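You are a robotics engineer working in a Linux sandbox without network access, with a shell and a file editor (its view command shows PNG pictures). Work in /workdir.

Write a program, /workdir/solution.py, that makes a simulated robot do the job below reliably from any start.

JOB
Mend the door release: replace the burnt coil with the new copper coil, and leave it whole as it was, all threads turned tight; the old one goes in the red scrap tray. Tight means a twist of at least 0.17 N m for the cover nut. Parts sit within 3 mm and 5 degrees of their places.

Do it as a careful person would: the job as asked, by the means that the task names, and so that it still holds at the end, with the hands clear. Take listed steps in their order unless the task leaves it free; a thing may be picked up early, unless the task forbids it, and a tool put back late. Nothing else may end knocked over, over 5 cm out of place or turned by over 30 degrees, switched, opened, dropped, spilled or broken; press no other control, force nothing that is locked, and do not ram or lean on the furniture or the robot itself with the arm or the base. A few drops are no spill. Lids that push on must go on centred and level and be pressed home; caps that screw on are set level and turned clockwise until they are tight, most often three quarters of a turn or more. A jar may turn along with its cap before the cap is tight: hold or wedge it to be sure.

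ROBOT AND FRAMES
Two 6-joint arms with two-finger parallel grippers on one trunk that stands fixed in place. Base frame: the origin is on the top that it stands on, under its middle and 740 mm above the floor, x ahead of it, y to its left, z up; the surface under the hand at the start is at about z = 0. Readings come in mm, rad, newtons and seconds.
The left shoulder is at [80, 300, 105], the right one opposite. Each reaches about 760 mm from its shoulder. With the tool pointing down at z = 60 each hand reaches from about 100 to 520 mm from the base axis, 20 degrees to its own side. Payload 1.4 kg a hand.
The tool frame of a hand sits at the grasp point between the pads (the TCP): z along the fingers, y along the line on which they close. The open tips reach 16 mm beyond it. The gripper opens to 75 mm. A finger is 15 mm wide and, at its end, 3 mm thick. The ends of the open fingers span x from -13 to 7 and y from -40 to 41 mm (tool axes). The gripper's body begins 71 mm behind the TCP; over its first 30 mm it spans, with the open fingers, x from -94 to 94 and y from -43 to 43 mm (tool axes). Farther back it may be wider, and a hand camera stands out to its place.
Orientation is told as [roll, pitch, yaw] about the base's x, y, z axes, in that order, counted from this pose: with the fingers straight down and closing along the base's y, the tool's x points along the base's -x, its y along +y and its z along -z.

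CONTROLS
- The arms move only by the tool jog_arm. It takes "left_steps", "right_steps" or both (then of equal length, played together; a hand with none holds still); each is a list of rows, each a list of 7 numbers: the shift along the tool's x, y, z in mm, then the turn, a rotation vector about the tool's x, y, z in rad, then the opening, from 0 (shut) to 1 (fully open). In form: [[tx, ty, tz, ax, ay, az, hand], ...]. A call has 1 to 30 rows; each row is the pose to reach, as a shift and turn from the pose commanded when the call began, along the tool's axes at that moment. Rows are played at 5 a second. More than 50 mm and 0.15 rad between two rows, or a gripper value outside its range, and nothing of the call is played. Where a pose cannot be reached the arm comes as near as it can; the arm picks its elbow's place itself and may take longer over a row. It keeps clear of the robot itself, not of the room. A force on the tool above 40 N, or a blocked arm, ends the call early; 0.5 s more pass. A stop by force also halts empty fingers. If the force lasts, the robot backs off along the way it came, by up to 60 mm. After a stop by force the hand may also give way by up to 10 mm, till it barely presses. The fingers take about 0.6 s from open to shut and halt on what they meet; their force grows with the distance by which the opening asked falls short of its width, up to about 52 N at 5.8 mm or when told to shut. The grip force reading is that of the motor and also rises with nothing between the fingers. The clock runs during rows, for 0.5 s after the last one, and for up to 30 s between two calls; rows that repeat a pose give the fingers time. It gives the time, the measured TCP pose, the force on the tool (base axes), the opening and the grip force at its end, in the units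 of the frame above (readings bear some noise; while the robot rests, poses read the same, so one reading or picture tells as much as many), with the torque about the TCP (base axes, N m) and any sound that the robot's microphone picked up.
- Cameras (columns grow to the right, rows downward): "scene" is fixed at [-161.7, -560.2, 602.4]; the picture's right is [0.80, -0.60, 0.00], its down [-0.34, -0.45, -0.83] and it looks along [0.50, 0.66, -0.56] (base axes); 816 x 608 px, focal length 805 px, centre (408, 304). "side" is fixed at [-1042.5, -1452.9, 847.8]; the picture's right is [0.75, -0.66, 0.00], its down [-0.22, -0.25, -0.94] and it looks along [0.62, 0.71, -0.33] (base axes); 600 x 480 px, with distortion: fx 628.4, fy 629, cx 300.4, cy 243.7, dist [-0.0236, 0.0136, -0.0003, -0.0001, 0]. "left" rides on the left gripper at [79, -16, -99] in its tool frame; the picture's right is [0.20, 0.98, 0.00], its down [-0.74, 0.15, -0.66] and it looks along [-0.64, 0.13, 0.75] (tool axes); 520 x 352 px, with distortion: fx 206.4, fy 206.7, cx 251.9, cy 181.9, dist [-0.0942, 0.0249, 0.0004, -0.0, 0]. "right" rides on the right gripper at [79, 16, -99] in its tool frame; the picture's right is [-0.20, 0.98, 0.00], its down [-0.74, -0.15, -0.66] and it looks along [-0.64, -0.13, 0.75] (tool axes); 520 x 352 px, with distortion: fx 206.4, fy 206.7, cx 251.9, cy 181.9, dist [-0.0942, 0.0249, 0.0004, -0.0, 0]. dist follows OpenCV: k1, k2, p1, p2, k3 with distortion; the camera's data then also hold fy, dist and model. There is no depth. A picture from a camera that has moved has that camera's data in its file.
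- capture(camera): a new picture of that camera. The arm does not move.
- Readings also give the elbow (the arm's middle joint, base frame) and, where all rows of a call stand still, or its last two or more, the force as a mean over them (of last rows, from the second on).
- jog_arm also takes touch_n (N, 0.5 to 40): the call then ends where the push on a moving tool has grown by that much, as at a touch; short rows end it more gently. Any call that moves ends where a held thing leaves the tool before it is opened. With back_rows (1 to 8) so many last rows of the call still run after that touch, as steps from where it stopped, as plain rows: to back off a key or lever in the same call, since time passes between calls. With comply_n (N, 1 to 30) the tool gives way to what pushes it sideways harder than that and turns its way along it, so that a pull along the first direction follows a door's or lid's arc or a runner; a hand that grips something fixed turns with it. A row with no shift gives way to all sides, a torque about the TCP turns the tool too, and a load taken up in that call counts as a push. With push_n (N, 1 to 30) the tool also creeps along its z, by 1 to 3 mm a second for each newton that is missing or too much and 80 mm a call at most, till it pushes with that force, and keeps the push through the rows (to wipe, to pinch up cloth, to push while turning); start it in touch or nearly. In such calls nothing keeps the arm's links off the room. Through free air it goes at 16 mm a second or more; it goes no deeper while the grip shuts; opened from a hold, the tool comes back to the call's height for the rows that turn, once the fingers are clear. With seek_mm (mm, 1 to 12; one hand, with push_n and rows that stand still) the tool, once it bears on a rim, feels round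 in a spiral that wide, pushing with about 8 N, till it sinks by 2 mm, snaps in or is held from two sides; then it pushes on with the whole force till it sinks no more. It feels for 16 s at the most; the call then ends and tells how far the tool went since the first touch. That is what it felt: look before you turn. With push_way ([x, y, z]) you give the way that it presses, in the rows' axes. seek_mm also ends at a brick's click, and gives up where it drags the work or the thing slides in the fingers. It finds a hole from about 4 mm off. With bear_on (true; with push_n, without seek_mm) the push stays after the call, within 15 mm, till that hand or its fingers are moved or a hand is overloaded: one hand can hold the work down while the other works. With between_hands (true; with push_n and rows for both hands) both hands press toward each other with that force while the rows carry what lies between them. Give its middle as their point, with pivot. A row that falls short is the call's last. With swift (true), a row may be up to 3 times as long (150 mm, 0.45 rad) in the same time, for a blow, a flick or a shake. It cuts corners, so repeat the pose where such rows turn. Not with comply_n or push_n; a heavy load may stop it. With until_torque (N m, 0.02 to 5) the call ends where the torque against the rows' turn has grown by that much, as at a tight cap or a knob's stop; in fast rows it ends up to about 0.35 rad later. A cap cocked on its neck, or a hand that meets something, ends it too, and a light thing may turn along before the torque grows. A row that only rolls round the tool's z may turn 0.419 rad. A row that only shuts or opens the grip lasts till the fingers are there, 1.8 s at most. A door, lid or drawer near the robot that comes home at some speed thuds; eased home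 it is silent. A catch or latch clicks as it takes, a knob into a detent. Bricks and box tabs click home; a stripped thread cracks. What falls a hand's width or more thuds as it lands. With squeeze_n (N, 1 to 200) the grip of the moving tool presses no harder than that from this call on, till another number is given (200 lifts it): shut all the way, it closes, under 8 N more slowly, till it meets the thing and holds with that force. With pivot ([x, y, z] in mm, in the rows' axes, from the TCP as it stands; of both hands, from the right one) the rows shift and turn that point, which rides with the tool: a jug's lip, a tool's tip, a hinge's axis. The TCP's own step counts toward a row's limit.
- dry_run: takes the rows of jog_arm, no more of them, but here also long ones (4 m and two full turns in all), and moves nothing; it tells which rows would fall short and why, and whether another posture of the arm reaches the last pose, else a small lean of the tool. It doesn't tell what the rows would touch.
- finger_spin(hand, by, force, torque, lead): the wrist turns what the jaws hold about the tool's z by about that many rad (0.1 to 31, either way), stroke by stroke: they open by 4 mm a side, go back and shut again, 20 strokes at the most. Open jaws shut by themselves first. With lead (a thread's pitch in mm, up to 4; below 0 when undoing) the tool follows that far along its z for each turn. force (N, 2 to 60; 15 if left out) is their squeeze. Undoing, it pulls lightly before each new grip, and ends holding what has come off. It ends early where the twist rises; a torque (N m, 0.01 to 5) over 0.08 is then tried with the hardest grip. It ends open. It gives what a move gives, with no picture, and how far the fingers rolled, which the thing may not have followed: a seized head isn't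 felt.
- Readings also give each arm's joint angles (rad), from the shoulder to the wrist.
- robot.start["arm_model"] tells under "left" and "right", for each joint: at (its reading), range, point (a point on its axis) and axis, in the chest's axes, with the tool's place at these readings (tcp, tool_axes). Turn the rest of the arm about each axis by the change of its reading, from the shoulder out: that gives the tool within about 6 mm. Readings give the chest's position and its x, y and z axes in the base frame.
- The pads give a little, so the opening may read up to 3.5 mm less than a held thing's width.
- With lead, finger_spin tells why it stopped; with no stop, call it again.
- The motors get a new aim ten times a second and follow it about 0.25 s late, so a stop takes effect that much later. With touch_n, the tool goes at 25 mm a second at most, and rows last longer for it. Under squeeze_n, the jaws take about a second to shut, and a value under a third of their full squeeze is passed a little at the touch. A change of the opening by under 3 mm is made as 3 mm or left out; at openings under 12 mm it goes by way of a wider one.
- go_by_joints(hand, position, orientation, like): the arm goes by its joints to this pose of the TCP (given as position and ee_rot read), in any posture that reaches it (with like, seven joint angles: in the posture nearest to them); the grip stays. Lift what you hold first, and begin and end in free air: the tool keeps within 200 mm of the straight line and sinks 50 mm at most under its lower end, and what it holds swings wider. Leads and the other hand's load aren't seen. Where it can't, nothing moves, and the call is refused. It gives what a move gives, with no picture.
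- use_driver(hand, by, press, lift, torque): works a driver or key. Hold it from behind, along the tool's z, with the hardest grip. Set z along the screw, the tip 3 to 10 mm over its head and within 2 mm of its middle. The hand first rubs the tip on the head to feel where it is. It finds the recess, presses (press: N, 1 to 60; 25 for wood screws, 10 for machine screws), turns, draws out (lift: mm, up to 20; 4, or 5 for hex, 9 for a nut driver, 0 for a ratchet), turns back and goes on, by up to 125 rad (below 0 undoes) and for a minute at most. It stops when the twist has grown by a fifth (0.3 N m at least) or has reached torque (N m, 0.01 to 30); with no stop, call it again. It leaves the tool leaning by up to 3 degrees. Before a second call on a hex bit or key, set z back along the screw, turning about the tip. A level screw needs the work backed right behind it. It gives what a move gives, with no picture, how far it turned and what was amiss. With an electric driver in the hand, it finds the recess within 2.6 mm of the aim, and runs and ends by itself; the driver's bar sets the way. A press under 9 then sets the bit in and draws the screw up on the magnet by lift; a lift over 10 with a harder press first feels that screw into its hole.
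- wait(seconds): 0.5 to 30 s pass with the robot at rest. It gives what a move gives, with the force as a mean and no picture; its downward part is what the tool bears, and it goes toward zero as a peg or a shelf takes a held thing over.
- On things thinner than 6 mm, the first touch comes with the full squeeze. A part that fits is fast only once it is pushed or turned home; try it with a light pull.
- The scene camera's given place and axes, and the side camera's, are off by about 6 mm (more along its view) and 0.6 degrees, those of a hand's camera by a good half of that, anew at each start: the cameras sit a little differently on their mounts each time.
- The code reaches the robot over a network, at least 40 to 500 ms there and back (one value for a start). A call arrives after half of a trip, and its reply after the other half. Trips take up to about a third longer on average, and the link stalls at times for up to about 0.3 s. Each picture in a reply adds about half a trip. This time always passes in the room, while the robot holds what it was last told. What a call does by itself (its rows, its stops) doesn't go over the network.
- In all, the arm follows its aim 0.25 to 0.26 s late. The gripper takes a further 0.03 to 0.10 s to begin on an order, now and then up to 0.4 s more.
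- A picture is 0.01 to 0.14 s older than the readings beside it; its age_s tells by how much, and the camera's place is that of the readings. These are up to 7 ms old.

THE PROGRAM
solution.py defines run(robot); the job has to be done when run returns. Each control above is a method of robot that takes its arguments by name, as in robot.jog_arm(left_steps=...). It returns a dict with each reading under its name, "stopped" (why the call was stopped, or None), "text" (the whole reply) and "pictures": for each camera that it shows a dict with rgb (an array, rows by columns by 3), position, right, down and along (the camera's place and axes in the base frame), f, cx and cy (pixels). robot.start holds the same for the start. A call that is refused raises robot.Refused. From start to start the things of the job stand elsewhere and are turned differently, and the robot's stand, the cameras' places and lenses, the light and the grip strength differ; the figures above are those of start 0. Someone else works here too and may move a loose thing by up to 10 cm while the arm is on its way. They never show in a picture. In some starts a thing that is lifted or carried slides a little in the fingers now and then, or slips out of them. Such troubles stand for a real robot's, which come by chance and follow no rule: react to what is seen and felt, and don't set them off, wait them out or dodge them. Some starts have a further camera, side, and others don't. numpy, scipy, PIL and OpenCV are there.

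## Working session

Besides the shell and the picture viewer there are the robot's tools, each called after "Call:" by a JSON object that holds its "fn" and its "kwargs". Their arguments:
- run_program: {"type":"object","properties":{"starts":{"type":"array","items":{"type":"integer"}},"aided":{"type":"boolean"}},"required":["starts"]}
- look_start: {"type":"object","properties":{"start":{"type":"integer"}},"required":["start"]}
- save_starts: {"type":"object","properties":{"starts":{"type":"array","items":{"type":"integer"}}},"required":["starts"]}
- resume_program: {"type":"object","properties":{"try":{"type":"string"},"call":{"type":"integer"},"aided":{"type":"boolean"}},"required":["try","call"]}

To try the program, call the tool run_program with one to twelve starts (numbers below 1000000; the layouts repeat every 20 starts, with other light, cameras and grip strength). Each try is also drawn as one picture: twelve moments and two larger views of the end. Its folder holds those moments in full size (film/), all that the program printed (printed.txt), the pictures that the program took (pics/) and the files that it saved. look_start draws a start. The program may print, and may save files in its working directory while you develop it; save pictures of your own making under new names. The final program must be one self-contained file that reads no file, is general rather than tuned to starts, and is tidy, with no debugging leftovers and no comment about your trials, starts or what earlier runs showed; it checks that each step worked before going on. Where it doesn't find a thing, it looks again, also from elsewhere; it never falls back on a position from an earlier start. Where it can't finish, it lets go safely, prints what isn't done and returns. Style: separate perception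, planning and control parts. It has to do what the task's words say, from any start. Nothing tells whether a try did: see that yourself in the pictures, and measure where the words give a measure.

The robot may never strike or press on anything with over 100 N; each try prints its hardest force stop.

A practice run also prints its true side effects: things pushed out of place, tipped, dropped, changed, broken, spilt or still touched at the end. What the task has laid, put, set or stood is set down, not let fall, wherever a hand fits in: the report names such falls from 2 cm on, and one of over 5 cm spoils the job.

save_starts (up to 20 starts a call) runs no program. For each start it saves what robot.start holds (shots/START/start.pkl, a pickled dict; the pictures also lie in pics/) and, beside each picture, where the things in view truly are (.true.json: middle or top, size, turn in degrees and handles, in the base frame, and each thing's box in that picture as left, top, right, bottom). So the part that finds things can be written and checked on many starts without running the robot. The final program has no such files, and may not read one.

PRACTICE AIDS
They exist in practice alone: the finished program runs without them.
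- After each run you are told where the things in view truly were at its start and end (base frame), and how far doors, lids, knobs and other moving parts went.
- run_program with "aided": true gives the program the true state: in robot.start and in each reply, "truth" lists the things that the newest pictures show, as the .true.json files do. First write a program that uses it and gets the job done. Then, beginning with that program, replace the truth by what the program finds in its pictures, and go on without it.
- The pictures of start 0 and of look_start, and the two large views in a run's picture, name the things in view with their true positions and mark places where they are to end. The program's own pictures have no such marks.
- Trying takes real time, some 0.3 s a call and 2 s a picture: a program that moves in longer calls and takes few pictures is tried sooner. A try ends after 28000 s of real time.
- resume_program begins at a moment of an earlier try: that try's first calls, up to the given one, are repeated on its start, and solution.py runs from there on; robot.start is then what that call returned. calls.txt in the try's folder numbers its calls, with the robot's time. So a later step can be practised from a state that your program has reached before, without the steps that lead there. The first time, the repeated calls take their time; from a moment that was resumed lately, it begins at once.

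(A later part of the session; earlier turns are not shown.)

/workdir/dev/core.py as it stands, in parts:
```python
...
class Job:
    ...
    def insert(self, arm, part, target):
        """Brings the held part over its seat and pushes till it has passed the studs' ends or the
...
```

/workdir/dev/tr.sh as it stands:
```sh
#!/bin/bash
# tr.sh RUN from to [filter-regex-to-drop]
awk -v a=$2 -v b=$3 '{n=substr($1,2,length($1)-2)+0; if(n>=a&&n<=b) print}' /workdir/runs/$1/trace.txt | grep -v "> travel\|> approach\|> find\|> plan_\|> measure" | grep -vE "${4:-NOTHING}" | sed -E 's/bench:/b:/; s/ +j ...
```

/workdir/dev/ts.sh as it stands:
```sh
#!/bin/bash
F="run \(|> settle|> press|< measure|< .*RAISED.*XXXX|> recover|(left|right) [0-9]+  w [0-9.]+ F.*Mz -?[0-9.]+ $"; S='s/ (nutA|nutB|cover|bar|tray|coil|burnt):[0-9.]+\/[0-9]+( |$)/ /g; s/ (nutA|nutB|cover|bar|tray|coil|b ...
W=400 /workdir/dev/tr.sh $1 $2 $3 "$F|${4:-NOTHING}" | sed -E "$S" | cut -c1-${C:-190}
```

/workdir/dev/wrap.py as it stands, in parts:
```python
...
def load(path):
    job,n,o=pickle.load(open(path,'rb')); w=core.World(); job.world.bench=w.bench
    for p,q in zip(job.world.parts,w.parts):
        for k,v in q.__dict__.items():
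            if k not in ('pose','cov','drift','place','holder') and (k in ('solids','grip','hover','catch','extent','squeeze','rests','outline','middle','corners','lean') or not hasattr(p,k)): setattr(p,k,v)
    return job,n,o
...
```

View /workdir/runs/037_start313/film.png

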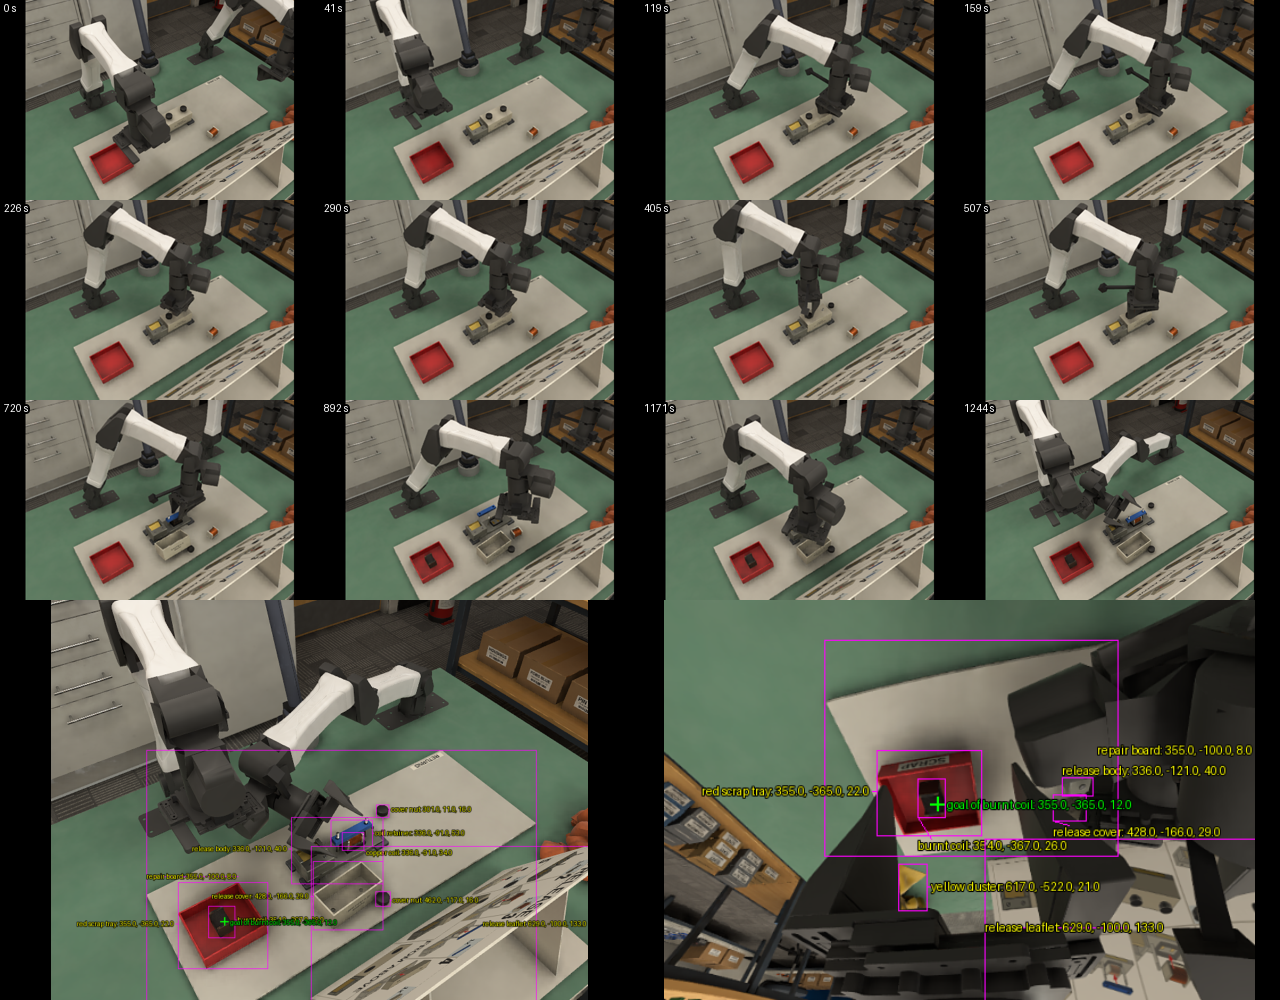

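```bash
cd /workdir; cat src/3_perception.py
```

```text
# ------------------------------------------------------------------------------------------------
# Perception
# ------------------------------------------------------------------------------------------------

POOR_FIT, GOOD_FIT, SURE_FIT = 0.25, 0.45, 0.55
SHARP_RANGE = 200.0
SLIDE = variance(6, 0.3, 6, 0.01, 0.15, 0.01)
SAMPLES = np.random.default_rng(0).standard_normal((900, 6))


class Picture:
    """A hand camera's picture with its lens model."""

    def __init__(self, shot):
        self.rgb = np.asarray(shot['rgb'], np.float32)
        self.size = np.array(self.rgb.shape[1::-1])
        self.focal = np.array([shot['f'], shot.get('fy', shot['f'])])
        self.centre = np.array([shot['cx'], shot['cy']]) - 0.5
        self.distortion = np.array(shot.get('dist', np.zeros(5)), float)
        self._gradients = {}

    def pixels(self, points):
        flat = points[..., :2] / np.maximum(points[..., 2:], 1e-3)
        x, y = flat[..., :1], flat[..., 1:]
        r2 = np.minimum(x * x + y * y, 9)
        k1, k2, p1, p2, k3 = self.distortion
        skew = np.concatenate([2 * p1 * x * y + p2 * (r2 + 2 * x * x),
                               2 * p2 * x * y + p1 * (r2 + 2 * y * y)], -1)
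        return (flat * (1 + r2 * (k1 + r2 * (k2 + r2 * k3))) + skew) * self.focal + self.centre

    def shows(self, points):
        pixels = self.pixels(points)
        return (points[..., 2] > 15) & ((pixels > 3) & (pixels < self.size - 4)).all(-1)

    def flow(self, frame, points):
        """How the pixels of points move with a small twist of their frame (n x 2 x 6)."""
        seen = transform(frame, points)
        pixels = self.pixels(seen)
        shift = np.stack([self.pixels(seen + 0.05 * axis) - pixels for axis in frame[:3, :3].T], -1)
        return np.concatenate([shift, np.cross(points[:, None], shift)], -1) / 0.05

    def rays(self, pixels):
        flat = cv2.undistortPoints(((pixels - self.centre) / self.focal)[:, None], np.eye(3),
                                   self.distortion)[:, 0]
        rays = np.c_[flat, np.ones(len(flat))]
        return rays / np.linalg.norm(rays, axis=1)[:, None]

    def tones(self):
        """The logarithms of its colours, judged against its pale surfaces."""
        soft = cv2.GaussianBlur(self.rgb, (0, 0), 0.8) + 8
        light = soft.mean(2)
        pale = (soft.max(2) < 1.45 * soft.min(2)) & (light > np.percentile(light, 60))
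        return np.log(soft / (np.median(soft[pale], 0) if pale.any() else np.array(BOARD, float)))

    def colours(self, pixels):
        pixels = pixels.astype(np.float32)
        return cv2.remap(self.rgb, pixels[..., 0], pixels[..., 1], cv2.INTER_LINEAR,
                         borderMode=cv2.BORDER_REPLICATE)

    def gradients(self, pixels, blur):
        """The relative gradients of the three colours along both picture axes."""
        if blur not in self._gradients:
            soft = cv2.GaussianBlur(self.rgb, (0, 0), blur)
            both = np.dstack([cv2.Sobel(soft, cv2.CV_32F, 1, 0), cv2.Sobel(soft, cv2.CV_32F, 0, 1)])
            both *= 2.5 * blur / 8 / (soft.mean(2, keepdims=True) + 10)
            both[[0, -1]], both[:, [0, -1]] = 0, 0
            self._gradients[blur] = both
        index = np.clip(np.rint(pixels), 0, self.size - 1).astype(int)
        return self._gradients[blur][index[..., 1], index[..., 0]]


class Layer:
    """Solids as a picture should show them, at `pose` in the camera's frame.

    `cov` is how far they may be off by themselves; if they ride with the camera, its own error
    does not move them.
    """

    def __init__(self, solids, expected, cov=None, rides=False):
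        self.solids, self.expected, self.pose, self.rides = solids, expected, expected, rides
        self.cov = np.zeros((6, 6)) if cov is None else cov
        self.offset, self.fitted_cov = np.zeros(6), self.cov
        self.edges, self.found, self.sought = None, 0.0, 0.0

    def shift(self, camera):
        base = self.expected if self.rides else twist(camera) @ self.expected
        self.pose = base @ twist(self.offset)

    @property
    def quality(self):
        """The share of its edges that were found in the picture."""
        return self.found / (self.sought + 3)


def cast(layers, rays, up):
    """Depth, shaded colour, trust and a label of the first face on each ray."""
    count = len(rays)
    depth, colour = np.full(count, np.inf), np.zeros((count, 3))
    trust, label = np.full(count, -1.0), np.zeros((count, 3))
    for layer in layers:
        axes = layer.pose[:3, :3]
        eye, local = -axes.T @ layer.pose[:3, 3], rays @ axes
        for solid in layer.solids:
            toward = solid.middle - eye
            along = local @ toward
            near = np.flatnonzero((toward @ toward - along ** 2 < solid.radius ** 2)
                                  & (along > -solid.radius))
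            if len(near):
                distance, face = solid.hit(eye, local[near])
                first = distance < depth[near]
                near, normals = near[first], solid.normals[face[first]] @ axes.T
                depth[near], trust[near], label[near] = distance[first], solid.trust, normals
                colour[near] = solid.colour * (0.68 + 0.32 * np.clip(normals @ up, -0.5, 1))[:, None]
    return depth, colour, trust, label


class Edges:
    """The points on a layer's edges that should be visible, and the contrast expected there.

    Between two pale faces, the light decides which is the brighter, so either way counts.
    """

    def __init__(self, picture, layer, layers, up):
        frame = layer.pose
        eye = inverse(frame)[:3, 3]
        facing = [(solid, solid.edges_facing(eye)) for solid in layer.solids]
        points = np.vstack([solid.points[chosen] for solid, chosen in facing])
        strides = np.vstack([solid.strides[chosen] for solid, chosen in facing]) @ frame[:3, :3].T
        trust = np.concatenate([np.full(chosen.sum(), solid.trust) for solid, chosen in facing])
        inside = picture.shows(transform(frame, points))
        points, strides, trust = points[inside], strides[inside], trust[inside]

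        seen = transform(frame, points)
        pixels, distance = picture.pixels(seen), np.linalg.norm(seen, axis=1)
        rays = seen / distance[:, None]
        aside = np.cross(rays, strides)
        aside /= np.linalg.norm(aside, axis=1)[:, None] + 1e-9
        along = (picture.pixels(seen + 0.1 * strides) - pixels) * 10
        length = np.linalg.norm(along, axis=1) + 1e-9
        along /= length[:, None]

        probe = aside * 1.3 / picture.focal[0]
        hits = cast(layers, np.vstack([rays, rays + probe, rays - probe]), up)
        depth, colour, borders, label = (np.split(values, 3) for values in hits)
        step = (colour[1] - colour[2]) / ((colour[1] + colour[2]).mean(1, keepdims=True) / 2 + 10)
        contrast = np.linalg.norm(step, axis=1) / np.sqrt(3)
        parted = ((np.abs(label[1] - label[2]).sum(1) > 0.8)
                  | (np.abs(1 / depth[1] - 1 / depth[2]) * distance ** 2 > 6))
        pale = parted & (np.minimum(colour[1].min(1), colour[2].min(1)) > 105) & (trust == 1)
        step[pale], contrast[pale] = 1, 0.2
        keep = ((depth[0] > distance - 0.7) & (borders[1] >= 0) & (borders[2] >= 0)
                & (contrast > 0.18))

        self.points, self.pixels, self.along = points[keep], pixels[keep], along[keep]
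        self.across = np.c_[-self.along[:, 1], self.along[:, 0]]
        self.mix = step[keep] / np.abs(step[keep]).sum(1, keepdims=True)
        self.contrast, self.pale = contrast[keep], pale[keep]
        self.weight = (np.minimum(1, length / 3) * trust * np.clip(contrast / 0.6, 0.4, 1))[keep]

    def __len__(self):
        return len(self.points)

    def score(self, picture, pixels, blur, chosen=slice(None)):
        """How much edge the picture holds at each of several placements of the points."""
        gradients = picture.gradients(pixels, blur)
        mix = self.mix[chosen, None]
        across, along = (np.einsum('hnk,nk->hn', gradients,
                                   (way[chosen, :, None] * mix).reshape(-1, 6).astype(np.float32))
                         for way in (self.across, self.along))
        strength = np.where(self.pale[chosen], np.abs(across), across) - np.abs(along)
        return np.clip(strength / (0.6 * self.contrast[chosen]), 0, 1) @ self.weight[chosen]

    def match(self, picture, reach):
        """The three best edges in the picture across each point: their offsets and strengths."""
        steps = np.arange(-reach - 1.5, reach + 1.51, 0.5)
        line = self.pixels[:, None] + steps[:, None] * self.across[:, None]
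        profile = sum(picture.colours(line + k * self.along[:, None]) for k in (-1, 0, 1)) / 3
        signal, light = (profile * self.mix[:, None]).sum(2), profile.mean(2)
        slope = signal[:, 3:] - signal[:, :-3]
        slope[self.pale] = np.abs(slope[self.pale])
        strength = slope / ((light[:, 3:] + light[:, :-3]) / 2 + 10) / self.contrast[:, None]
        is_peak = (slope[:, 1:-1] >= slope[:, :-2]) & (slope[:, 1:-1] > slope[:, 2:])
        peaks = np.where(is_peak, strength[:, 1:-1], 0)
        best, rows = np.argsort(-peaks, 1)[:, :3], np.arange(len(self))[:, None]
        before, at, after = (slope[rows, best + k] for k in range(3))
        fine = np.clip(0.5 * (before - after) / np.minimum(before - 2 * at + after, -1e-6), -.5, .5)
        offsets = steps[best + 1] + 0.75 + 0.5 * fine
        return offsets, np.clip((peaks[rows, best] - 0.08) / 0.22, 0, 1)


def best_guess(picture, groups, cov):
    """Samples twists from `cov`, coarse to fine, for the one that lays edges best on the picture.

    Each group is a set of edges with the flow of their pixels under the twist.
    """
    root, total = matrix_root(cov), sum(len(edges) for edges, _ in groups)
    if not total:
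        return np.zeros(6)
    thin = slice(None, None, 1 + total // 260)
    groups = [(edges, flow[thin] @ root) for edges, flow in groups if len(edges)]
    spread = np.sqrt(np.median(np.concatenate([(flow ** 2).sum((1, 2)) for _, flow in groups])))
    best, scatter = np.zeros(6), np.eye(6) * 1.2
    for blur in [blur for blur in (4.0, 2.5, 1.5) if blur < spread]:
        trials = np.vstack([best, best + SAMPLES @ scatter.T])
        score = sum(edges.score(picture, edges.pixels[thin] + np.einsum('nik,hk->hni', flow, trials),
                                blur, thin) for edges, flow in groups)
        order = np.argsort(0.4 * (trials ** 2).sum(1) - score * thin.step)
        best = trials[order[0]]
        scatter = matrix_root(np.cov(trials[order[:25]].T) * 0.6)
    return root @ best


def align(picture, layers, up, camera_cov=None, screens=()):
    """Fits the camera's error and each layer's own to the picture's edges, all together.

    Returns the twist of the scene in the camera's frame and its covariance. `screens` are further
    layers that only hide things or stand behind them.
    """
    camera_cov = np.zeros((6, 6)) if camera_cov is None else camera_cov
    roots = [matrix_root(camera_cov)] + [matrix_root(layer.cov) for layer in layers]
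    state = np.zeros((len(roots), 6))

    def place():
        for layer, root, own in zip(layers, roots[1:], state[1:]):
            layer.offset = root @ own
            layer.shift(roots[0] @ state[0])

    def trace():
        place()
        for layer in layers:
            layer.edges = Edges(picture, layer, layers + list(screens), up)

    def guess(index, groups):
        cov = roots[index] @ roots[index].T
        state[index] = np.linalg.lstsq(roots[index], best_guess(picture, groups, cov), 1e-7)[0]

    if camera_cov.any():
        trace()
        guess(0, [(layer.edges, picture.flow(np.eye(4), transform(layer.pose, layer.edges.points)))
                  for layer in layers if not layer.rides])
    trace()
    for index, layer in enumerate(layers, 1):
        guess(index, [(layer.edges, picture.flow(layer.pose, layer.edges.points))])

    for reach in (4.0, 2.0):
        trace()
        matches = [layer.edges.match(picture, reach) if len(layer.edges) else None
                   for layer in layers]
        for scale in np.geomspace(0.7 * reach, 0.2 * reach + 0.3, 4):
            normal, pull = np.eye(state.size), -state.ravel()
            for index, (layer, match) in enumerate(zip(layers, matches), 1):
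                layer.found = layer.sought = 0.0
                if match is None:
                    continue
                edges, (offsets, strengths) = layer.edges, match
                moved = picture.pixels(transform(layer.pose, edges.points)) - edges.pixels
                misses = offsets - (moved * edges.across).sum(1)[:, None]
                belief = strengths / (1 + (misses / scale) ** 2) ** 2
                pick = np.arange(len(edges)), belief.argmax(1)
                miss, weight = misses[pick], belief[pick] * edges.weight / max(scale, 0.8) ** 2
                own = np.einsum('ni,nik->nk', edges.across, picture.flow(layer.pose, edges.points))
                shared = own @ adjoint(inverse(layer.pose)) * (not layer.rides)
                slopes = np.hstack([shared @ roots[0], own @ roots[index]])
                columns = np.r_[:6, 6 * index:6 * index + 6]
                normal[np.ix_(columns, columns)] += slopes.T @ (slopes * weight[:, None])
                pull[columns] += slopes.T @ (weight * miss)
                layer.found = (strengths[pick] * (np.abs(miss) < 1)) @ edges.weight
                layer.sought = edges.weight.sum()
            state += np.linalg.solve(normal, pull).reshape(-1, 6)
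            place()

    fitted = np.linalg.inv(normal)
    covs = [root @ fitted[6 * i:6 * i + 6, 6 * i:6 * i + 6] @ root.T for i, root in enumerate(roots)]
    for layer, cov in zip(layers, covs[1:]):
        layer.fitted_cov = cov
    return roots[0] @ state[0], covs[0]


class View:
    """A picture in which a thing made of `solids` is sought; the first of them is its core.

    `ground` is the frame of its poses in the camera's, and `screens` are the layers of all else.
    """

    SHIFTS = np.c_[grid(*[np.arange(-21, 22, 3.0)] * 2), np.zeros(225)]

    def __init__(self, picture, ground, solids, screens):
        self.picture, self.ground, self.solids, self.screens = picture, ground, solids, screens
        self.up, self.tones, body = ground[:3, 2], picture.tones(), solids[0]
        self.core = body.middle + 0.6 * (body.corners[::1 + len(body.corners) // 12] - body.middle)
        self.pixels = grid(*(np.arange(1, size, 2) for size in picture.size))
        self.rays = picture.rays(self.pixels)
        self.depth, colours, trust, _ = cast(screens, self.rays, self.up)
        self.unexplained = self.misfit(self.pixels, colours) * (trust >= 0)

    def misfit(self, pixels, colours):
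        """From 0 to 1, how unlike these colours the picture is at these pixels."""
        index = np.clip(np.rint(pixels), 0, self.picture.size - 1).astype(int)
        wanted = np.log((colours + 8) / np.add(BOARD, 8))
        error = self.tones[index[..., 1], index[..., 0]] - wanted
        hue, vividness = (np.linalg.norm(logs - logs.mean(-1, keepdims=True), axis=-1)
                          for logs in (error, wanted))
        excess = np.maximum(np.abs(error.mean(-1)) / 0.7, hue / (0.22 + 0.35 * vividness))
        return np.clip((excess - 0.6) / 0.8, 0, 1)

    def likely_shifts(self, frame):
        """The shifts of the thing from `frame` at which the picture has the colours of its core."""
        points = transform(self.ground, transform(frame, self.core) + self.SHIFTS[:, None])
        shown = self.picture.shows(points)
        if not shown.any():
            return self.SHIFTS[:0]
        rays = points[len(points) // 2]
        rays = rays / np.linalg.norm(rays, axis=1)[:, None]
        colours = cast([Layer(self.solids, self.ground @ frame)], rays, self.up)[1]
        alike = shown & (self.misfit(self.picture.pixels(points), colours) < 0.5)
        return self.SHIFTS[alike.mean(1) > 0.4]

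    def gain(self, frame):
        """How much better the picture's colours are explained with the thing at `frame`.

        Pale faces earn little, as a shadow on the board looks the same.
        """
        seen = transform(self.ground @ frame, np.vstack([solid.corners for solid in self.solids]))
        seen /= np.linalg.norm(seen, axis=1)[:, None]
        toward = seen.mean(0)
        near = np.flatnonzero(self.rays @ toward > (seen @ toward).min())
        depth, colours, _, _ = cast([Layer(self.solids, self.ground @ frame)], self.rays[near], self.up)
        front = depth < self.depth[near]
        near, colours = near[front], colours[front]
        gains = self.unexplained[near] - self.misfit(self.pixels[near], colours)
        return gains @ np.where((colours.min(1) > 80) & (gains > 0), 0.02, 0.2)

    def sweep(self, places, attitudes, count):
        """The best poses, by edges and colours, in one of `attitudes` near one of `places`."""
        results = []
        for place, attitude in itertools.product(places, attitudes):
            frame = level(*place) @ attitude
            shifts = self.likely_shifts(frame)
            if not len(shifts):
                continue
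            layer = Layer(self.solids, self.ground @ frame)
            edges = Edges(self.picture, layer, [layer] + self.screens, self.up)
            if edges.weight.sum() < 5:
                continue
            thin = slice(None, None, 1 + len(edges) // 120)
            points = transform(self.ground, transform(frame, edges.points[thin]) + shifts[:, None])
            score = edges.score(self.picture, self.picture.pixels(points), 1.5, thin)
            evidence = (score.max() - 0.35 * edges.weight[thin].sum()) * thin.step
            frame = level(*shifts[score.argmax()]) @ frame
            results.append((evidence + self.gain(frame), frame))
        return [frame for _, frame in sorted(results, key=lambda result: -result[0])[:count]]

    def fit(self, frame, cov):
        """Fits the thing near `frame`. Returns its pose and its layer."""
        layer = Layer(self.solids, self.ground @ frame, cov)
        align(self.picture, [layer], self.up, screens=self.screens)
        return frame @ twist(layer.offset), layer


class Sighting:
    """A part fitted to some views from a guess, lying `flat` or propped up, and how well it fits."""

    def __init__(self, views, part, guess, flat, doubts=(2.2,)):
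        looseness = part.looseness(guess, flat)
        for doubt in doubts:
            cov = looseness * doubt ** 2
            for view in views:
                guess, layer = view.fit(guess, cov)
                cov = 3 * layer.fitted_cov + 0.5 * looseness
        frames, layers = zip(*(view.fit(guess, 0.6 * looseness) for view in views))
        gain = sum(view.gain(frame) for view, frame in zip(views, frames))
        self.pose, self.flat = frames[0], flat
        self.evidence = gain + sum(layer.found - 0.4 * layer.sought for layer in layers)
        self.quality = np.mean([layer.quality for layer in layers])
        oddness = 0.1 * (not flat) + 0.05 * (tilt(self.pose) > 0.1)
        self.rank = self.evidence - oddness * abs(self.evidence)
        self.sure = self.quality > SURE_FIT and self.evidence > 10 * len(views)


def best_of(sightings):
    return max(sightings, key=lambda sighting: sighting.rank, default=None)


def locate_upright(view, part, places):
    """The best sighting of a part that stands on its foot near one of `places`, or None."""
    return best_of(Sighting([view], part, frame, True)
                   for frame in view.sweep(places, part.attitudes([UPRIGHT]), 4))


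def locate(views, part, places, terrain, guesses=()):
    """The best sighting of a part that has fallen near one of `places`, or None.

    It lies flat on one of its faces, unless the `terrain` has something there to prop it up.
    A pose that has been refuted gives way to a sure rival.
    """
    def propped(frame):
        return terrain.tops(transform(frame, part.outline), 3).max() > BOARD_TOP

    def flat(frame):
        floor = max(0, terrain.tops(transform(frame, [part.middle]), 0).max())
        return Sighting(views, part, part.resting(frame, floor), True)

    guesses = list(guesses)
    for rest, spots in itertools.product(part.rests, (places, terrain.perches(places))):
        guesses += views[0].sweep(spots, part.attitudes([rest]), 3)
    sightings = [flat(frame) for frame in guesses]
    sightings += [Sighting(views, part, frame, False, (5, 2.5)) for frame in guesses if propped(frame)]
    for number, sample in enumerate(SAMPLES[:30] if sightings else ()):
        leaders = sorted(sightings, key=lambda sighting: -sighting.rank)[:3]
        frame = leaders[number % len(leaders)].pose
        frame = frame @ twist(4 * matrix_root(part.looseness(frame, False)) @ sample)
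        free = propped(frame) and number % 4
        sightings.append(Sighting(views, part, frame, False, (4, 2.2)) if free else flat(frame))
    sightings = [sighting for sighting in sightings if sighting.flat or propped(sighting.pose)]
    rivals = [best_of(sightings), *(sighting for sighting in sightings if sighting.sure)]
    return max(rivals, key=lambda rival: rival and rival.rank * 0.6 ** part.refutals(rival.pose))


class Eye:
    """A hand's camera, and a Kalman filter on where that hand truly is.

    Its state is the steady error of each joint's reading, the play that changes as the joints
    move, and the error of the bench's pose in the robot's frame.
    """

    OFFSET = variance(0.012, 0.015, 0.02, 0.04, 0.04, 0.04)
    PLAY = variance(0.004, 0.004, 0.004, 0.005, 0.005, 0.005)
    BENCH = variance(15, 15, 2, 0.002, 0.002, 0.06)
    FIT = variance(0.15, 0.15, 0.15, 0.001, 0.001, 0.001)

    def __init__(self, chain, mount, q):
        self.chain, self.mount, self.last_q = chain, mount, q
        self.forget_bench()

    def forget_bench(self):
        self.bench, self.bench_found, self.misses = np.eye(4), False, 0
        self.offset, self.play = np.zeros(6), np.zeros(6)
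        self.cov = np.kron(np.diag([1, 0, 0]), self.OFFSET) + np.kron(np.diag([0, 1, 0]), self.PLAY)
        self.cov[12:, 12:] = self.BENCH

    def hand(self, q):
        """The hand's true pose on the bench at these joint readings."""
        return inverse(self.bench) @ self.chain.forward(q + self.offset + self.play)[0]

    def calibrate(self, picture, opening):
        """Finds the camera's place on the hand from the outline of the open fingers."""
        hand = inverse(self.mount)
        fingers = Layer(gripper_solids(opening), hand, rides=False)
        backdrop = [box((-900, 900), (-900, 900), (-61, -60), (255, 255, 255), trust=0),
                    box((199, 200), (-900, 900), (-900, 900), (255, 255, 255), trust=0)]
        align(picture, [fingers], hand[:3, 2], variance(3, 3, 3, 0.003, 0.003, 0.003),
              [Layer(backdrop, hand)])
        if fingers.quality > GOOD_FIT:
            self.mount = inverse(fingers.pose)
        return fingers.quality > GOOD_FIT

    def find_bench(self, picture, q, opening, world):
        """Finds the release with no earlier knowledge of where it stands."""
        ground = inverse(self.hand(q) @ self.mount)
        table = Layer([box((-900, 900), (-900, 900), (0, BOARD_TOP), BOARD, trust=0)], ground)
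        release = [solid.moved(part.pose) for part in world.standing() if part.place == 'mounted'
                   for solid in part.solids] + world.bench[2:]
        view = View(picture, ground, release, [table, self._gripper(opening)])
        places = np.c_[grid(np.arange(160, 470, 42), np.arange(-252, 260, 42)), np.zeros(104)]
        trials = []
        for bench in view.sweep(places, [level(yaw=yaw) for yaw in spaced(-0.28, 0.28, 0.07)], 5):
            self.bench = bench
            found, sought = self._support(self._fit(picture, q, opening, world, 1.0)[0])
            trials.append((found / (sought + 10), bench))
        support, self.bench = max(trials, key=lambda trial: trial[0], default=(0.0, self.bench))
        self.bench_found = support > GOOD_FIT and self.observe(picture, q, opening, world) is not None
        if not self.bench_found:
            self.forget_bench()
        return self.bench_found

    def observe(self, picture, q, opening, world):
        """Updates the hand and the parts in view. Returns the layer of each part, or None."""
        kept = 0.8 * np.exp(-np.abs(q - self.last_q) / 0.3)
        decay = np.r_[np.ones(6), kept, np.ones(6)]
        self.play, self.cov = self.play * kept, self.cov * np.outer(decay, decay)
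        self.cov[6:12, 6:12] += self.PLAY * (1 - kept ** 2)
        self.cov[:6, :6] += np.diag(4e-6 * np.abs(q - self.last_q) + 1e-8)
        self.last_q = q
        for doubt in (1.0, 3.0):
            layers, camera, cov = self._fit(picture, q, opening, world, doubt)
            found, sought = self._support(layers)
            if found >= GOOD_FIT * (sought - 10):
                break
        else:
            self.misses += 1
            return None
        self.misses = 0
        self.cov[6:12, 6:12] += self.PLAY * (doubt ** 2 - 1)
        self._absorb(q, layers['bench'].pose, cov + self.FIT)
        for part in world.held():
            layers[part] = self._recheck_held(picture, part, layers, opening)
        for part in world.standing() + world.held():
            self._refine(part, layers[part])
        return layers

    def view(self, picture, q, opening, world, part):
        """Makes ready to seek a part in a picture that has been observed."""
        ground = inverse(self.hand(q) @ self.mount)
        screens = [layer for other, layer in self._layers(ground, world).items() if other is not part]
        screens += [Layer([twin.shroud], ground @ twin.pose)
                    for twin in world.standing(part) if twin.name == part.name]
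        screens += [Layer(board_rim(), ground), self._gripper(opening)]
        return View(picture, ground, part.solids, screens)

    def _gripper(self, opening):
        return Layer(gripper_solids(opening, swell=1.2, trust=-1), inverse(self.mount), rides=True)

    def _layers(self, ground, world):
        layers = {'bench': Layer(world.bench, ground)}
        for part in world.standing():
            layers[part] = Layer(part.solids, ground @ part.pose, part.cov + part.drift)
        for part in world.held():
            layers[part] = Layer(part.solids, inverse(self.mount) @ part.pose, part.cov + part.drift,
                                 rides=True)
        return layers

    def _fit(self, picture, q, opening, world, doubt):
        ground = inverse(self.hand(q) @ self.mount)
        layers = self._layers(ground, world)
        screens = [self._gripper(opening), Layer(world.blind_spots(), ground)]
        cov = self.cov.copy()
        cov[6:12, 6:12] += self.PLAY * (doubt ** 2 - 1)
        effect = self._effect(q)
        return (layers, *align(picture, list(layers.values()), ground[:3, 2], effect @ cov @ effect.T,
                               screens))

    @staticmethod
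    def _support(layers):
        """The edges found and sought on the standing things, but for loose ones that have gone."""
        fixed = [layer for part, layer in layers.items() if part == 'bench'
                 or part.place == 'mounted' or (not layer.rides and layer.quality > GOOD_FIT)]
        return sum(layer.found for layer in fixed), sum(layer.sought for layer in fixed)

    @staticmethod
    def _refine(part, layer):
        """Takes over a good fit of a part, unless it is from too far off to tell anything new."""
        beyond = max(0, np.linalg.norm(layer.pose[:3, 3]) - SHARP_RANGE) * (part.place == 'loose')
        haze = part.drift * (beyond / 20) ** 2
        if layer.quality > GOOD_FIT and np.trace(haze) <= np.trace(part.cov):
            part.pose, part.cov = part.pose @ twist(layer.offset), layer.fitted_cov + haze

    def _recheck_held(self, picture, part, layers, opening):
        """Fits a held part again as if it had slid, and keeps that fit if it is clearly better."""
        steady = layers[part]
        slid = Layer(part.solids, steady.expected, in_axes(part.pose, SLIDE), rides=True)
        screens = [layer for layer in layers.values() if layer is not steady]
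        align(picture, [slid], layers['bench'].pose[:3, 2],
              screens=screens + [self._gripper(opening)])
        return slid if slid.quality > steady.quality + 0.12 else steady

    def _effect(self, q):
        """How the state's errors twist the scene in the camera's frame."""
        hand, jacobian = self.chain.forward(q + self.offset + self.play)
        local = np.kron(np.eye(2), hand[:3, :3].T) @ jacobian
        joints = -adjoint(inverse(self.mount)) @ local
        return np.hstack([joints, joints, adjoint(inverse(hand @ self.mount) @ self.bench)])

    def _absorb(self, q, ground, cov):
        """Moves the state so that the bench lies at `ground` in the camera's frame."""
        effect = self._effect(q)
        expected = effect @ self.cov @ effect.T
        gain = self.cov @ effect.T @ np.linalg.inv(expected)
        for _ in range(3):
            change = gain @ untwist(ground @ self.hand(q) @ self.mount)
            self.offset, self.play = self.offset + change[:6], self.play + change[6:12]
            self.bench = self.bench @ twist(change[12:])
        self.cov = self.cov - gain @ (expected - cov) @ gain.T
```

```bash
cd /workdir; C=230 dev/ts.sh 037_start236 338 372 | head -70; cat dev/t53.py | head -30
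```

```text
[338] left 7  w 53.8 F [0.1, 0.8, -6.9] Mz -0.02 
[339] look (1.6 196.3 52.0)(0.2 -0.0 -90.1)  b:0.92/32 cover:0.72/52HELD(0.6 0.2 -31.3)(-0.3 0.2 -0.2)at(1.9 195.7 20.7)(-0.1 0.2 -90.4)err(-0.1 0.6 -0.3)
[339] > insert  left cover (0.0 0.0 20.0)(0.0 0.0 -90.0)
[339] INJECT drop cover at (-0.0 0.0 86.0)(0.0 0.0 -90.0)
[340] left 17  w 0.0 F [-5.3, 7.9, -2.4] Mz -0.09 
[340] < travel RAISED the cover slipped out of the left hand
[340] < insert RAISED the cover slipped out of the left hand
[340] RECOVER step 11 call 340
[341] left 4  w 21.0 F [-0.4, 0.5, 0.2] Mz -0.03 
[342] left 10  w 21.0 F [0.5, 0.2, -4.1] Mz 0.01 
[343] left 25  w 75.0 F [8.6, -7.7, 3.8] Mz -0.06 
[344] look (-4.5 -2.0 157.7)(-2.8 0.2 45.8)  b:0.84/91 nutA:0.00/14err(-0.1 -3.1 0.0) 
[344] > seek_fallen  left  cover 
[344] > locate  cover   
[344] < locate ev17 q0.58 (4.9 39.5 102.1)up(0.14 0.99 -0.09)
[345] left 15  w 75.0 F [9.4, -7.4, 6.3] Mz 0.07 
[346] look (-13.9 41.6 166.5)(-2.7 -4.6 -10.9)  b:0.77/198 cover:0.11/98err(-7.0 -6.4 48.2)tilt28 
[346] > rest  left
[347] left 18  w 75.0 F [6.7, 0.1, 3.8] Mz 0.09 
[348] right 29  w 74.8 F [-5.8, -11.3, -7.5] Mz -0.03 
[349] look (-19.1 37.2 166.8)(-7.5 -0.7 138.4)  b:0.90/173 cover:0.44/57err(-7.0 -6.4 48.2)tilt28 
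[349] > locate  cover   
[349] < locate ev29 q0.40 (18.3 44.8 38.6)up(-0.11 0.99 0.01)
[349] > rest  right
[350] right 29  w 74.8 F [6.1, 1.8, 2.5] Mz 0.09 
[351] left 20  w 75.0 F [-7.6, 8.6, -7.1] Mz -0.09 
[352] look (-29.1 2.4 160.5)(-3.6 -2.9 0.2)  b:0.91/168 nutA:0.02/26err(-0.1 -3.1 0.0) 
[352] > spot  left  nutA  150.00
[352] > locate_upright  nutA 
[352] < locate_upright ev0 q0.00 (-78.0 103.0 8.0)up(0.00 0.00 1.00)
[352] > seek_fallen  left  cover 
[352] > locate  cover   
[352] < locate ev10 q0.45 (26.8 -11.5 35.0)up(0.00 1.00 0.00)
[353] left 18  w 75.0 F [-9.1, 9.0, -6.3] Mz 0.05 
[354] look (76.6 -4.7 163.4)(-2.5 -16.9 -10.5)  b:0.96/80 
[354] > seek_fallen  left  cover 
[354] > locate  cover   
[354] < locate ev7 q0.49 (28.9 45.5 43.4)up(-0.02 0.95 -0.32)
[354] > rest  left
[355] left 22  w 75.0 F [6.2, 0.3, 3.4] Mz 0.07 
[356] right 11  w 74.8 F [-5.3, -2.2, -2.6] Mz 0.11 
[357] look (-29.2 -218.8 134.8)(0.4 -0.3 -0.4)  b:0.87/141 
[357] > seek_fallen  right  cover 
[357] > locate  cover   
[357] < locate ev11 q0.80 (78.4 -277.3 42.4)up(-0.15 0.37 0.92)
[358] right 14  w 74.8 F [-8.9, 0.8, -4.1] Mz 0.06 
[359] look (90.7 -271.5 130.1)(0.3 -0.3 -57.6)  b:0.92/36 cover:0.32/127err(95.6 -322.4 9.7)tilt28 
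[360] right 22  w 74.8 F [10.3, 1.1, 3.6] Mz -0.06 
[361] look (85.8 -278.7 126.2)(0.8 0.4 57.0)  b:0.79/116 cover:0.29/128err(95.6 -322.4 9.7)tilt28 
[361] > locate  cover   
[361] < locate ev-2 q0.53 (114.2 -281.4 15.6)up(-0.03 0.98 -0.17)
[361] > rest  right
[362] right 13  w 74.8 F [6.7, 0.1, 3.0] Mz 0.07 
[363] left 11  w 75.0 F [-7.8, 3.0, -3.2] Mz -0.03 
[364] look (-30.0 218.0 133.7)(-0.1 -0.0 -0.2)  b:0.56/75 nutA:0.22/31err(-0.1 -3.1 0.0) 
[364] > seek_fallen  left  cover 
[364] > locate  cover   
[364] < locate ev8 q0.35 (-1.1 -8.3 17.8)up(-0.02 -0.08 1.00)
[364] > rest  left
[365] left 11  w 75.0 F [6.8, 0.0, 3.9] Mz 0.03 
[366] right 14  w 74.8 F [-10.5, -4.3, -5.1] Mz 0.03 
[367] look (71.4 -218.7 135.7)(0.4 -0.6 -0.3)  b:0.94/110 
[367] > seek_fallen  right  cover 
[367] > locate  cover   
[367] < locate ev8 q0.76 (-6.7 -10.2 56.4)up(-0.23 0.16 0.96)
[367] > rest  right
[368] right 14  w 74.8 F [6.1, 0.7, 2.3] Mz -0.07 
[369] left 13  w 75.0 F [-11.2, 2.8, -4.0] Mz -0.06 
[370] look (70.6 218.1 135.1)(-0.2 -0.2 -0.1)  b:0.71/79 nutA:0.30/15err(-0.1 -3.1 0.0)
[370] > seek_fallen  left  cover 
import sys; sys.path.insert(0,'/workdir/dev')
from core import *
import wrap,pickle,numpy as np,cv2
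ims=[]
for a in sys.argv[1:]:
    r,n=a.split(':')
    eye,pic,q,op,w=wrap.replay(f'runs/{r}/look_{int(n):04d}.pkl')
    for p in w.held(): p.holder=None
    print('prior',wrap.pf(eye.hand(q)))
    L0=eye._layers(inverse(eye.hand(q)@eye.mount),w)
    L=eye.observe(pic,q,op,w); H=eye.hand(q); print('post',wrap.pf(H),L and {(k if k=='bench' else k.name):(round(l.quality,2),int(l.sought)) for k,l in L.items() if l.sought>3})
    ims.append(wrap.draw(pic,L.values() if L else [],k=2))
cv2.imwrite('dev/a.png',np.vstack(ims))
```

```bash
cd /workdir; python3 - <<'E'
import pickle,cv2,numpy as np,sys
sys.path.insert(0,'dev'); import wrap,core
ims=[]
for r,n in [('037_start236',344),('037_start236',346),('037_start236',349),('037_start236',352)]+[('037_start310',k) for k in (579,581,584,588)]:
    import glob
    fs={int(f[-8:-4]):f for f in glob.glob(f'runs/{r}/look_*.pkl')}
    k=min(fs,key=lambda m:abs(m-n)); s=pickle.load(open(fs[k],'rb')); im=cv2.imdecode(s['png'],1)[:,:,::-1]
    print(r,k,[(t['centre'],t['yaw'],t['tilt']) for t in s['truth'] if t['name']=='release cover'],s['origin'])
    ims.append(im)
cv2.imwrite('dev/a.png',np.vstack([np.hstack(ims[i:i+2]) for i in range(0,8,2)]))
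E
C=200 dev/ts.sh 037_start310 574 600 | head -50
```

```text
037_start236 344 [([326.0, 57.0, 52.0], -91.0, 28)] [335.  10.   0.]
037_start236 346 [([326.0, 57.0, 52.0], -91.0, 28)] [335.  10.   0.]
037_start236 349 [([326.0, 57.0, 52.0], -91.0, 28)] [335.  10.   0.]
037_start236 352 [([326.0, 57.0, 52.0], -91.0, 28)] [335.  10.   0.]
037_start310 578 [([353.0, 171.0, 54.0], -85.0, 27)] [335. 110.   0.]
037_start310 581 [([353.0, 171.0, 54.0], -86.0, 27)] [335. 110.   0.]
037_start310 584 [([347.0, 171.0, 52.0], -85.0, 28)] [335. 110.   0.]
037_start310 588 [([325.0, 155.0, 53.0], -47.0, 33)] [335. 110.   0.]
[574] left 16  w 53.7 F [-5.3, 8.1, 0.3] Mz -0.07 
[575] left 4  w 53.7 F [-0.8, 1.5, 0.4] Mz -0.01 
[575] < travel RAISED injected
[575] < insert RAISED injected
[575] RECOVER step 11 call 575
[576] left 6  w 53.7 F [-1.4, 1.4, -0.4] Mz 0.01 
[576] > park  cover
[576] < plan_parking (95.4 66.6 8.0)(0.0 0.0 -89.5)
[577] left 12  w 54.0 F [-10.0, -9.1, 23.3] Mz 0.04 
[578] look (26.7 39.5 91.6)(-12.0 -5.4 -89.5)  b:0.88/64 nutA:0.00/33err(0.3 -17.8 0.0) cover:0.19/56HELD(0.0 0.0 -30.8)(-0.1 -0.1 0.1)at(20.4 36.6 61.7)(-12.1 -5.5 -89.3)err(6.7 -22.4 28.1)tilt27
[578] > spot  left  nutA  150.00
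[578] > locate_upright  nutA 
[578] < locate_upright ev-1 q0.00 (84.0 -23.0 8.0)up(0.00 0.00 1.00)
[579] left 12  w 54.0 F [-8.6, -10.0, 27.6] Mz -0.06 
[579] > put_down  left cover (95.4 66.6 8.0)(0.0 0.0 -89.5)
[580] left 8  w 54.0 F [2.8, -7.8, 20.1] Mz 0.27 
[581] look (24.8 40.7 88.1)(-12.2 -6.5 -90.2)  b:0.94/59 nutA:0.00/33err(0.3 -17.8 0.0) cover:0.05/57HELD(0.0 0.0 -30.8)(-0.1 -0.1 0.1)at(18.3 37.3 58.3)(-12.3 -6.6 -90.1)err(4.8 -21.3 24.7)tilt27
[581] > spot  left  nutA  150.00
[581] > locate_upright  nutA 
[581] < locate_upright ev-1 q0.47 (-21.8 59.8 8.0)up(0.00 0.00 1.00)
[582] left 4  w 74.8 F [-0.8, 0.8, -1.2] Mz 0.0 
[583] left 6  w 74.8 F [-4.6, 2.1, -4.1] Mz 0.0 
[584] LOOK FAILED (22.8 39.0 89.8)(-12.4 -6.6 -90.4)
[584] < put_down RAISED the left hand does not make out the bench
[584] < park RAISED the left hand does not make out the bench
[584] RECOVER step 11 call 584
[585] left 6  w 74.8 F [0.4, 0.9, 0.1] Mz -0.04 
[585] < plan_pick <1.19 left (0.0 0.0 32.0)(0.0 0.0 180.0) 75.00>
[585] > pick  cover left (0.0 0.0 32.0)(0.0 0.0 180.0) 75.00
[586] left 25  w 74.8 F [7.4, -1.9, 3.9] Mz -0.14 
[587] left 7  w 74.8 F [6.6, -2.3, 2.8] Mz -0.12 
[588] look (21.0 45.5 100.0)(0.9 -0.6 90.1)  b:0.64/102 cover:0.10/60err(32.8 -5.3 -23.9)tilt33 
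[588] > spot  left  cover  150.00
[588] > locate_upright  cover 
[588] < locate_upright ev-3 q0.01 (63.1 166.1 8.0)up(0.00 0.00 1.00)
[588] < pick RAISED the cover is not where it was
[588] RECOVER step 11 call 588
[589] left 6  w 74.8 F [-2.4, 0.7, 0.0] Mz 0.07 
[590] left 18  w 74.8 F [-8.5, 5.0, -5.3] Mz 0.1 
[591] look (24.4 41.3 134.2)(0.1 -0.0 -0.0)  b:0.56/288 nutA:0.08/7err(4.3 -21.8 0.0) tray:0.67/22
[591] > seek_fallen  left  cover 
[591] > locate  cover   
[591] < locate ev18 q0.50 (-12.1 55.5 71.1)up(1.00 -0.02 -0.05)
[592] left 14  w 74.8 F [7.9, -4.3, 4.1] Mz 0.12 
[593] look (-27.3 40.4 153.1)(-0.3 0.2 -57.7)  b:0.65/113 nutA:0.03/33err(4.3 -21.8 0.0) cover:0.20/52err(-16.3 -4.0 16.0)tilt33 
[593] > spot  left  nutA  150.00
[593] > locate_upright  nutA 
[593] < locate_upright ev38 q0.78 (-3.3 123.2 8.0)up(0.00 0.00 1.00)
[593] < seek_fallen RAISED the cover nut is not where it was
[593] < find RAISED the cover nut is not where it was
```

View /workdir/dev/a.png

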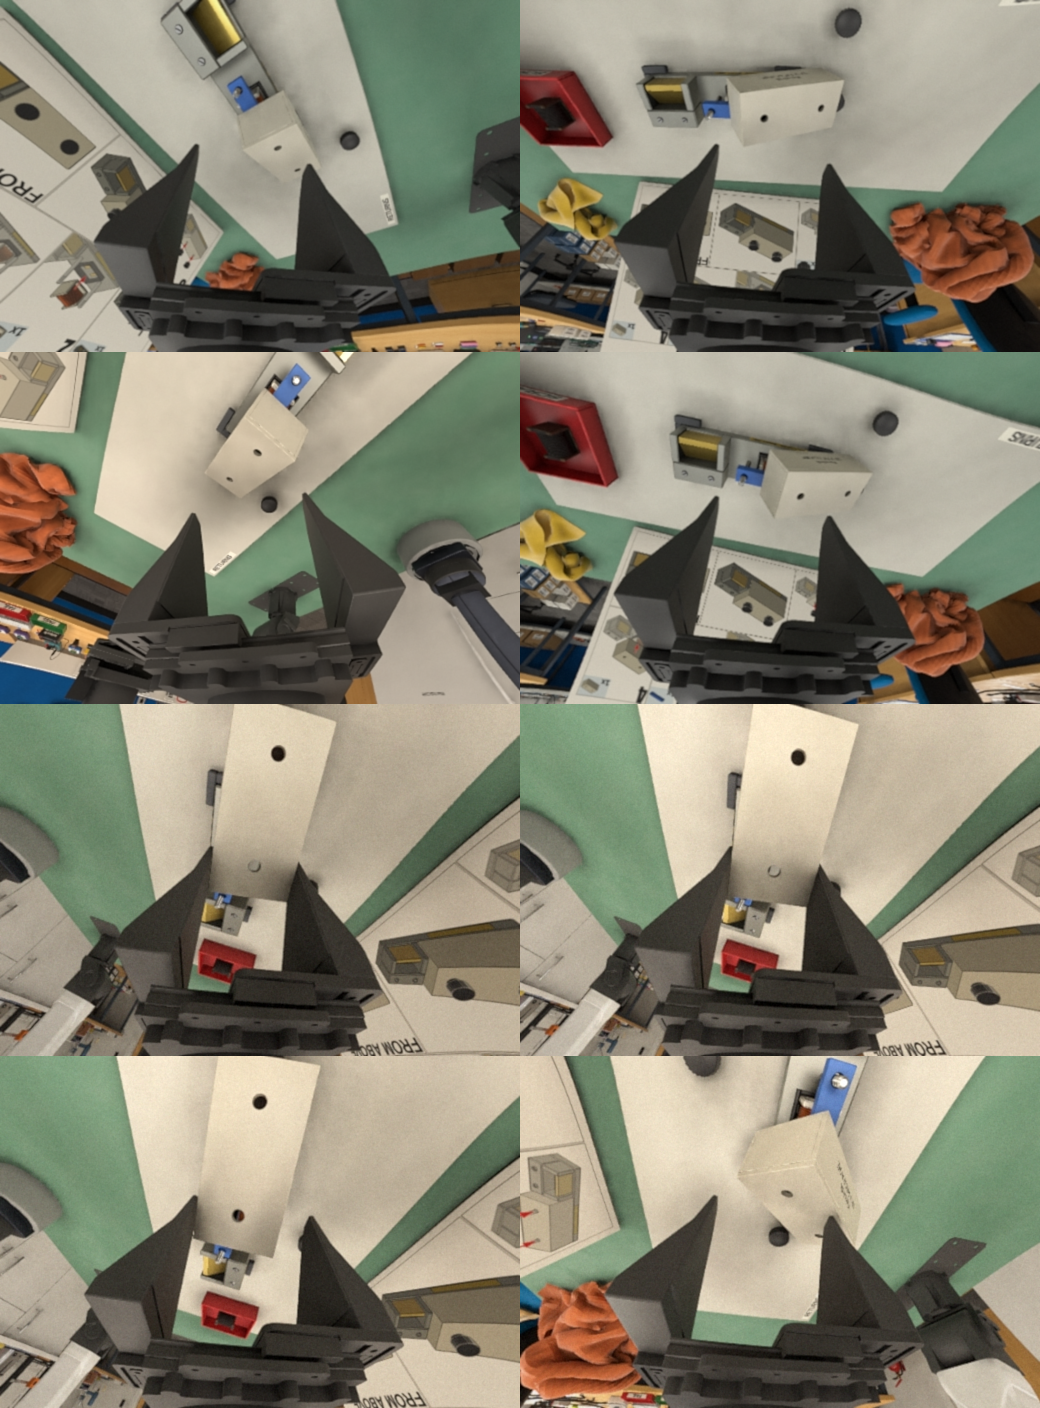

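```bash
cd /workdir; cat dev/loc.py dev/ed.py build.sh; nproc; cp -r src dev/src_037; cp dev/core.py dev/core037.py
```

```text
# loc.py RUN key n1[,n2] ... : run locate on saved looks (first = main view), draw
import sys,glob; sys.path.insert(0,'/workdir/dev')
from wrap import *
def views(run,key,ns):
    V=[]
    for n in ns[::-1]:
        e,pic,q,op,w=replay('/workdir/runs/%s/look_%04d.pkl'%(run,n)); p=w.parts[KEY.index(key)]; ok=e.observe(pic,q,op,w)
        V.insert(0,e.view(pic,q,op,w,p))
    class A: eye=e
    return V,p,core.Terrain(w,A,p),e.hand(q)
def up(F): return f(F[2,:3],2)
ALL=[]; init=core.Sighting.__init__
def rec(s,*a): init(s,*a); ALL.append(s)
core.Sighting.__init__=rec
def tile(v,p,F):
    if F is None: return cv2.resize(draw(v.picture,[],1),(300,300))
    l=core.Layer(p.solids,v.ground@F); l.edges=core.Edges(v.picture,l,[l]+v.screens,v.ground[:3,2]); c=v.picture.pixels(core.transform(l.pose,p.middle)).astype(int)
    h=int(np.clip(p.extent.max()*1.3,45,130)); x,y=np.clip(c-h,0,v.picture.size-2*h); return cv2.resize(draw(v.picture,[l],3,(x,y,x+2*h,y+2*h)),(300,300),interpolation=cv2.INTER_AREA)
def sheet(ims,c=6,path='/workdir/dev/a.png'):
    c=min(c,len(ims))
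    while len(ims)%c: ims.append(ims[0]*0)
    cv2.imwrite(path,np.vstack([np.hstack(ims[i:i+c]) for i in range(0,len(ims),c)]))
if __name__=='__main__':
    ims=[]
    for item in sys.argv[1:]:
        run,key,ns=item.split(':'); V,p,ter,H=views(run,key,[int(n) for n in ns.split(',')]); t=truth_of(key,H[:3,3]); t0=time.time(); ALL.clear()
        s=core.locate(V,p,core.search_places(H[:3,3],150 if len(V)==1 else 50),ter)
        print(item,'%.0fs'%(time.time()-t0),'truth',t and (f(np.array(t['centre'])-S.origin,0),t['yaw'],t['tilt'])); shown=[]
        for a in sorted(ALL,key=lambda a:-a.rank):
            if len(shown)<3 and all(np.linalg.norm(a.pose[2,:3]*[0,0,1]-b.pose[2,:3]*[0,0,1])>.3 or np.linalg.norm(a.pose[:3,2]-b.pose[:3,2])>.5 or np.linalg.norm(a.pose[:3,3]-b.pose[:3,3])>8 for b in shown):
                shown.append(a); print("   ev%.0f q%.2f %s"%(a.evidence,a.quality,"flat" if a.flat else "free"),f(core.transform(a.pose,p.middle)),'up',up(a.pose),'z',f(a.pose[:3,2],1),'#%d'%ALL.index(a))
        ims+=[tile(v,p,s and s.pose) for v in V]
    sheet(ims)
G,T,P,L,C,J=['/workdir/src/%s.py'%n for n in '1_geometry 2_things 3_perception 4_planning 5_control 6_job'.split()]
W='/workdir/dev/wrap.py'
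def sub(path,a,b,count=1):
    s=open(path).read(); assert a in s,(path,a); open(path,'w').write(s.replace(a,b,count))
def between(path,a,b,new):
    s=open(path).read(); i=s.index(a); j=s.index(b,i) if b else len(s); open(path,'w').write(s[:i]+new+s[j:])
#!/bin/bash
cd /workdir; cat src/[1-6]_*.py > dev/core.py; python -c "import sys; sys.path.insert(0,'dev'); import core"
2
```

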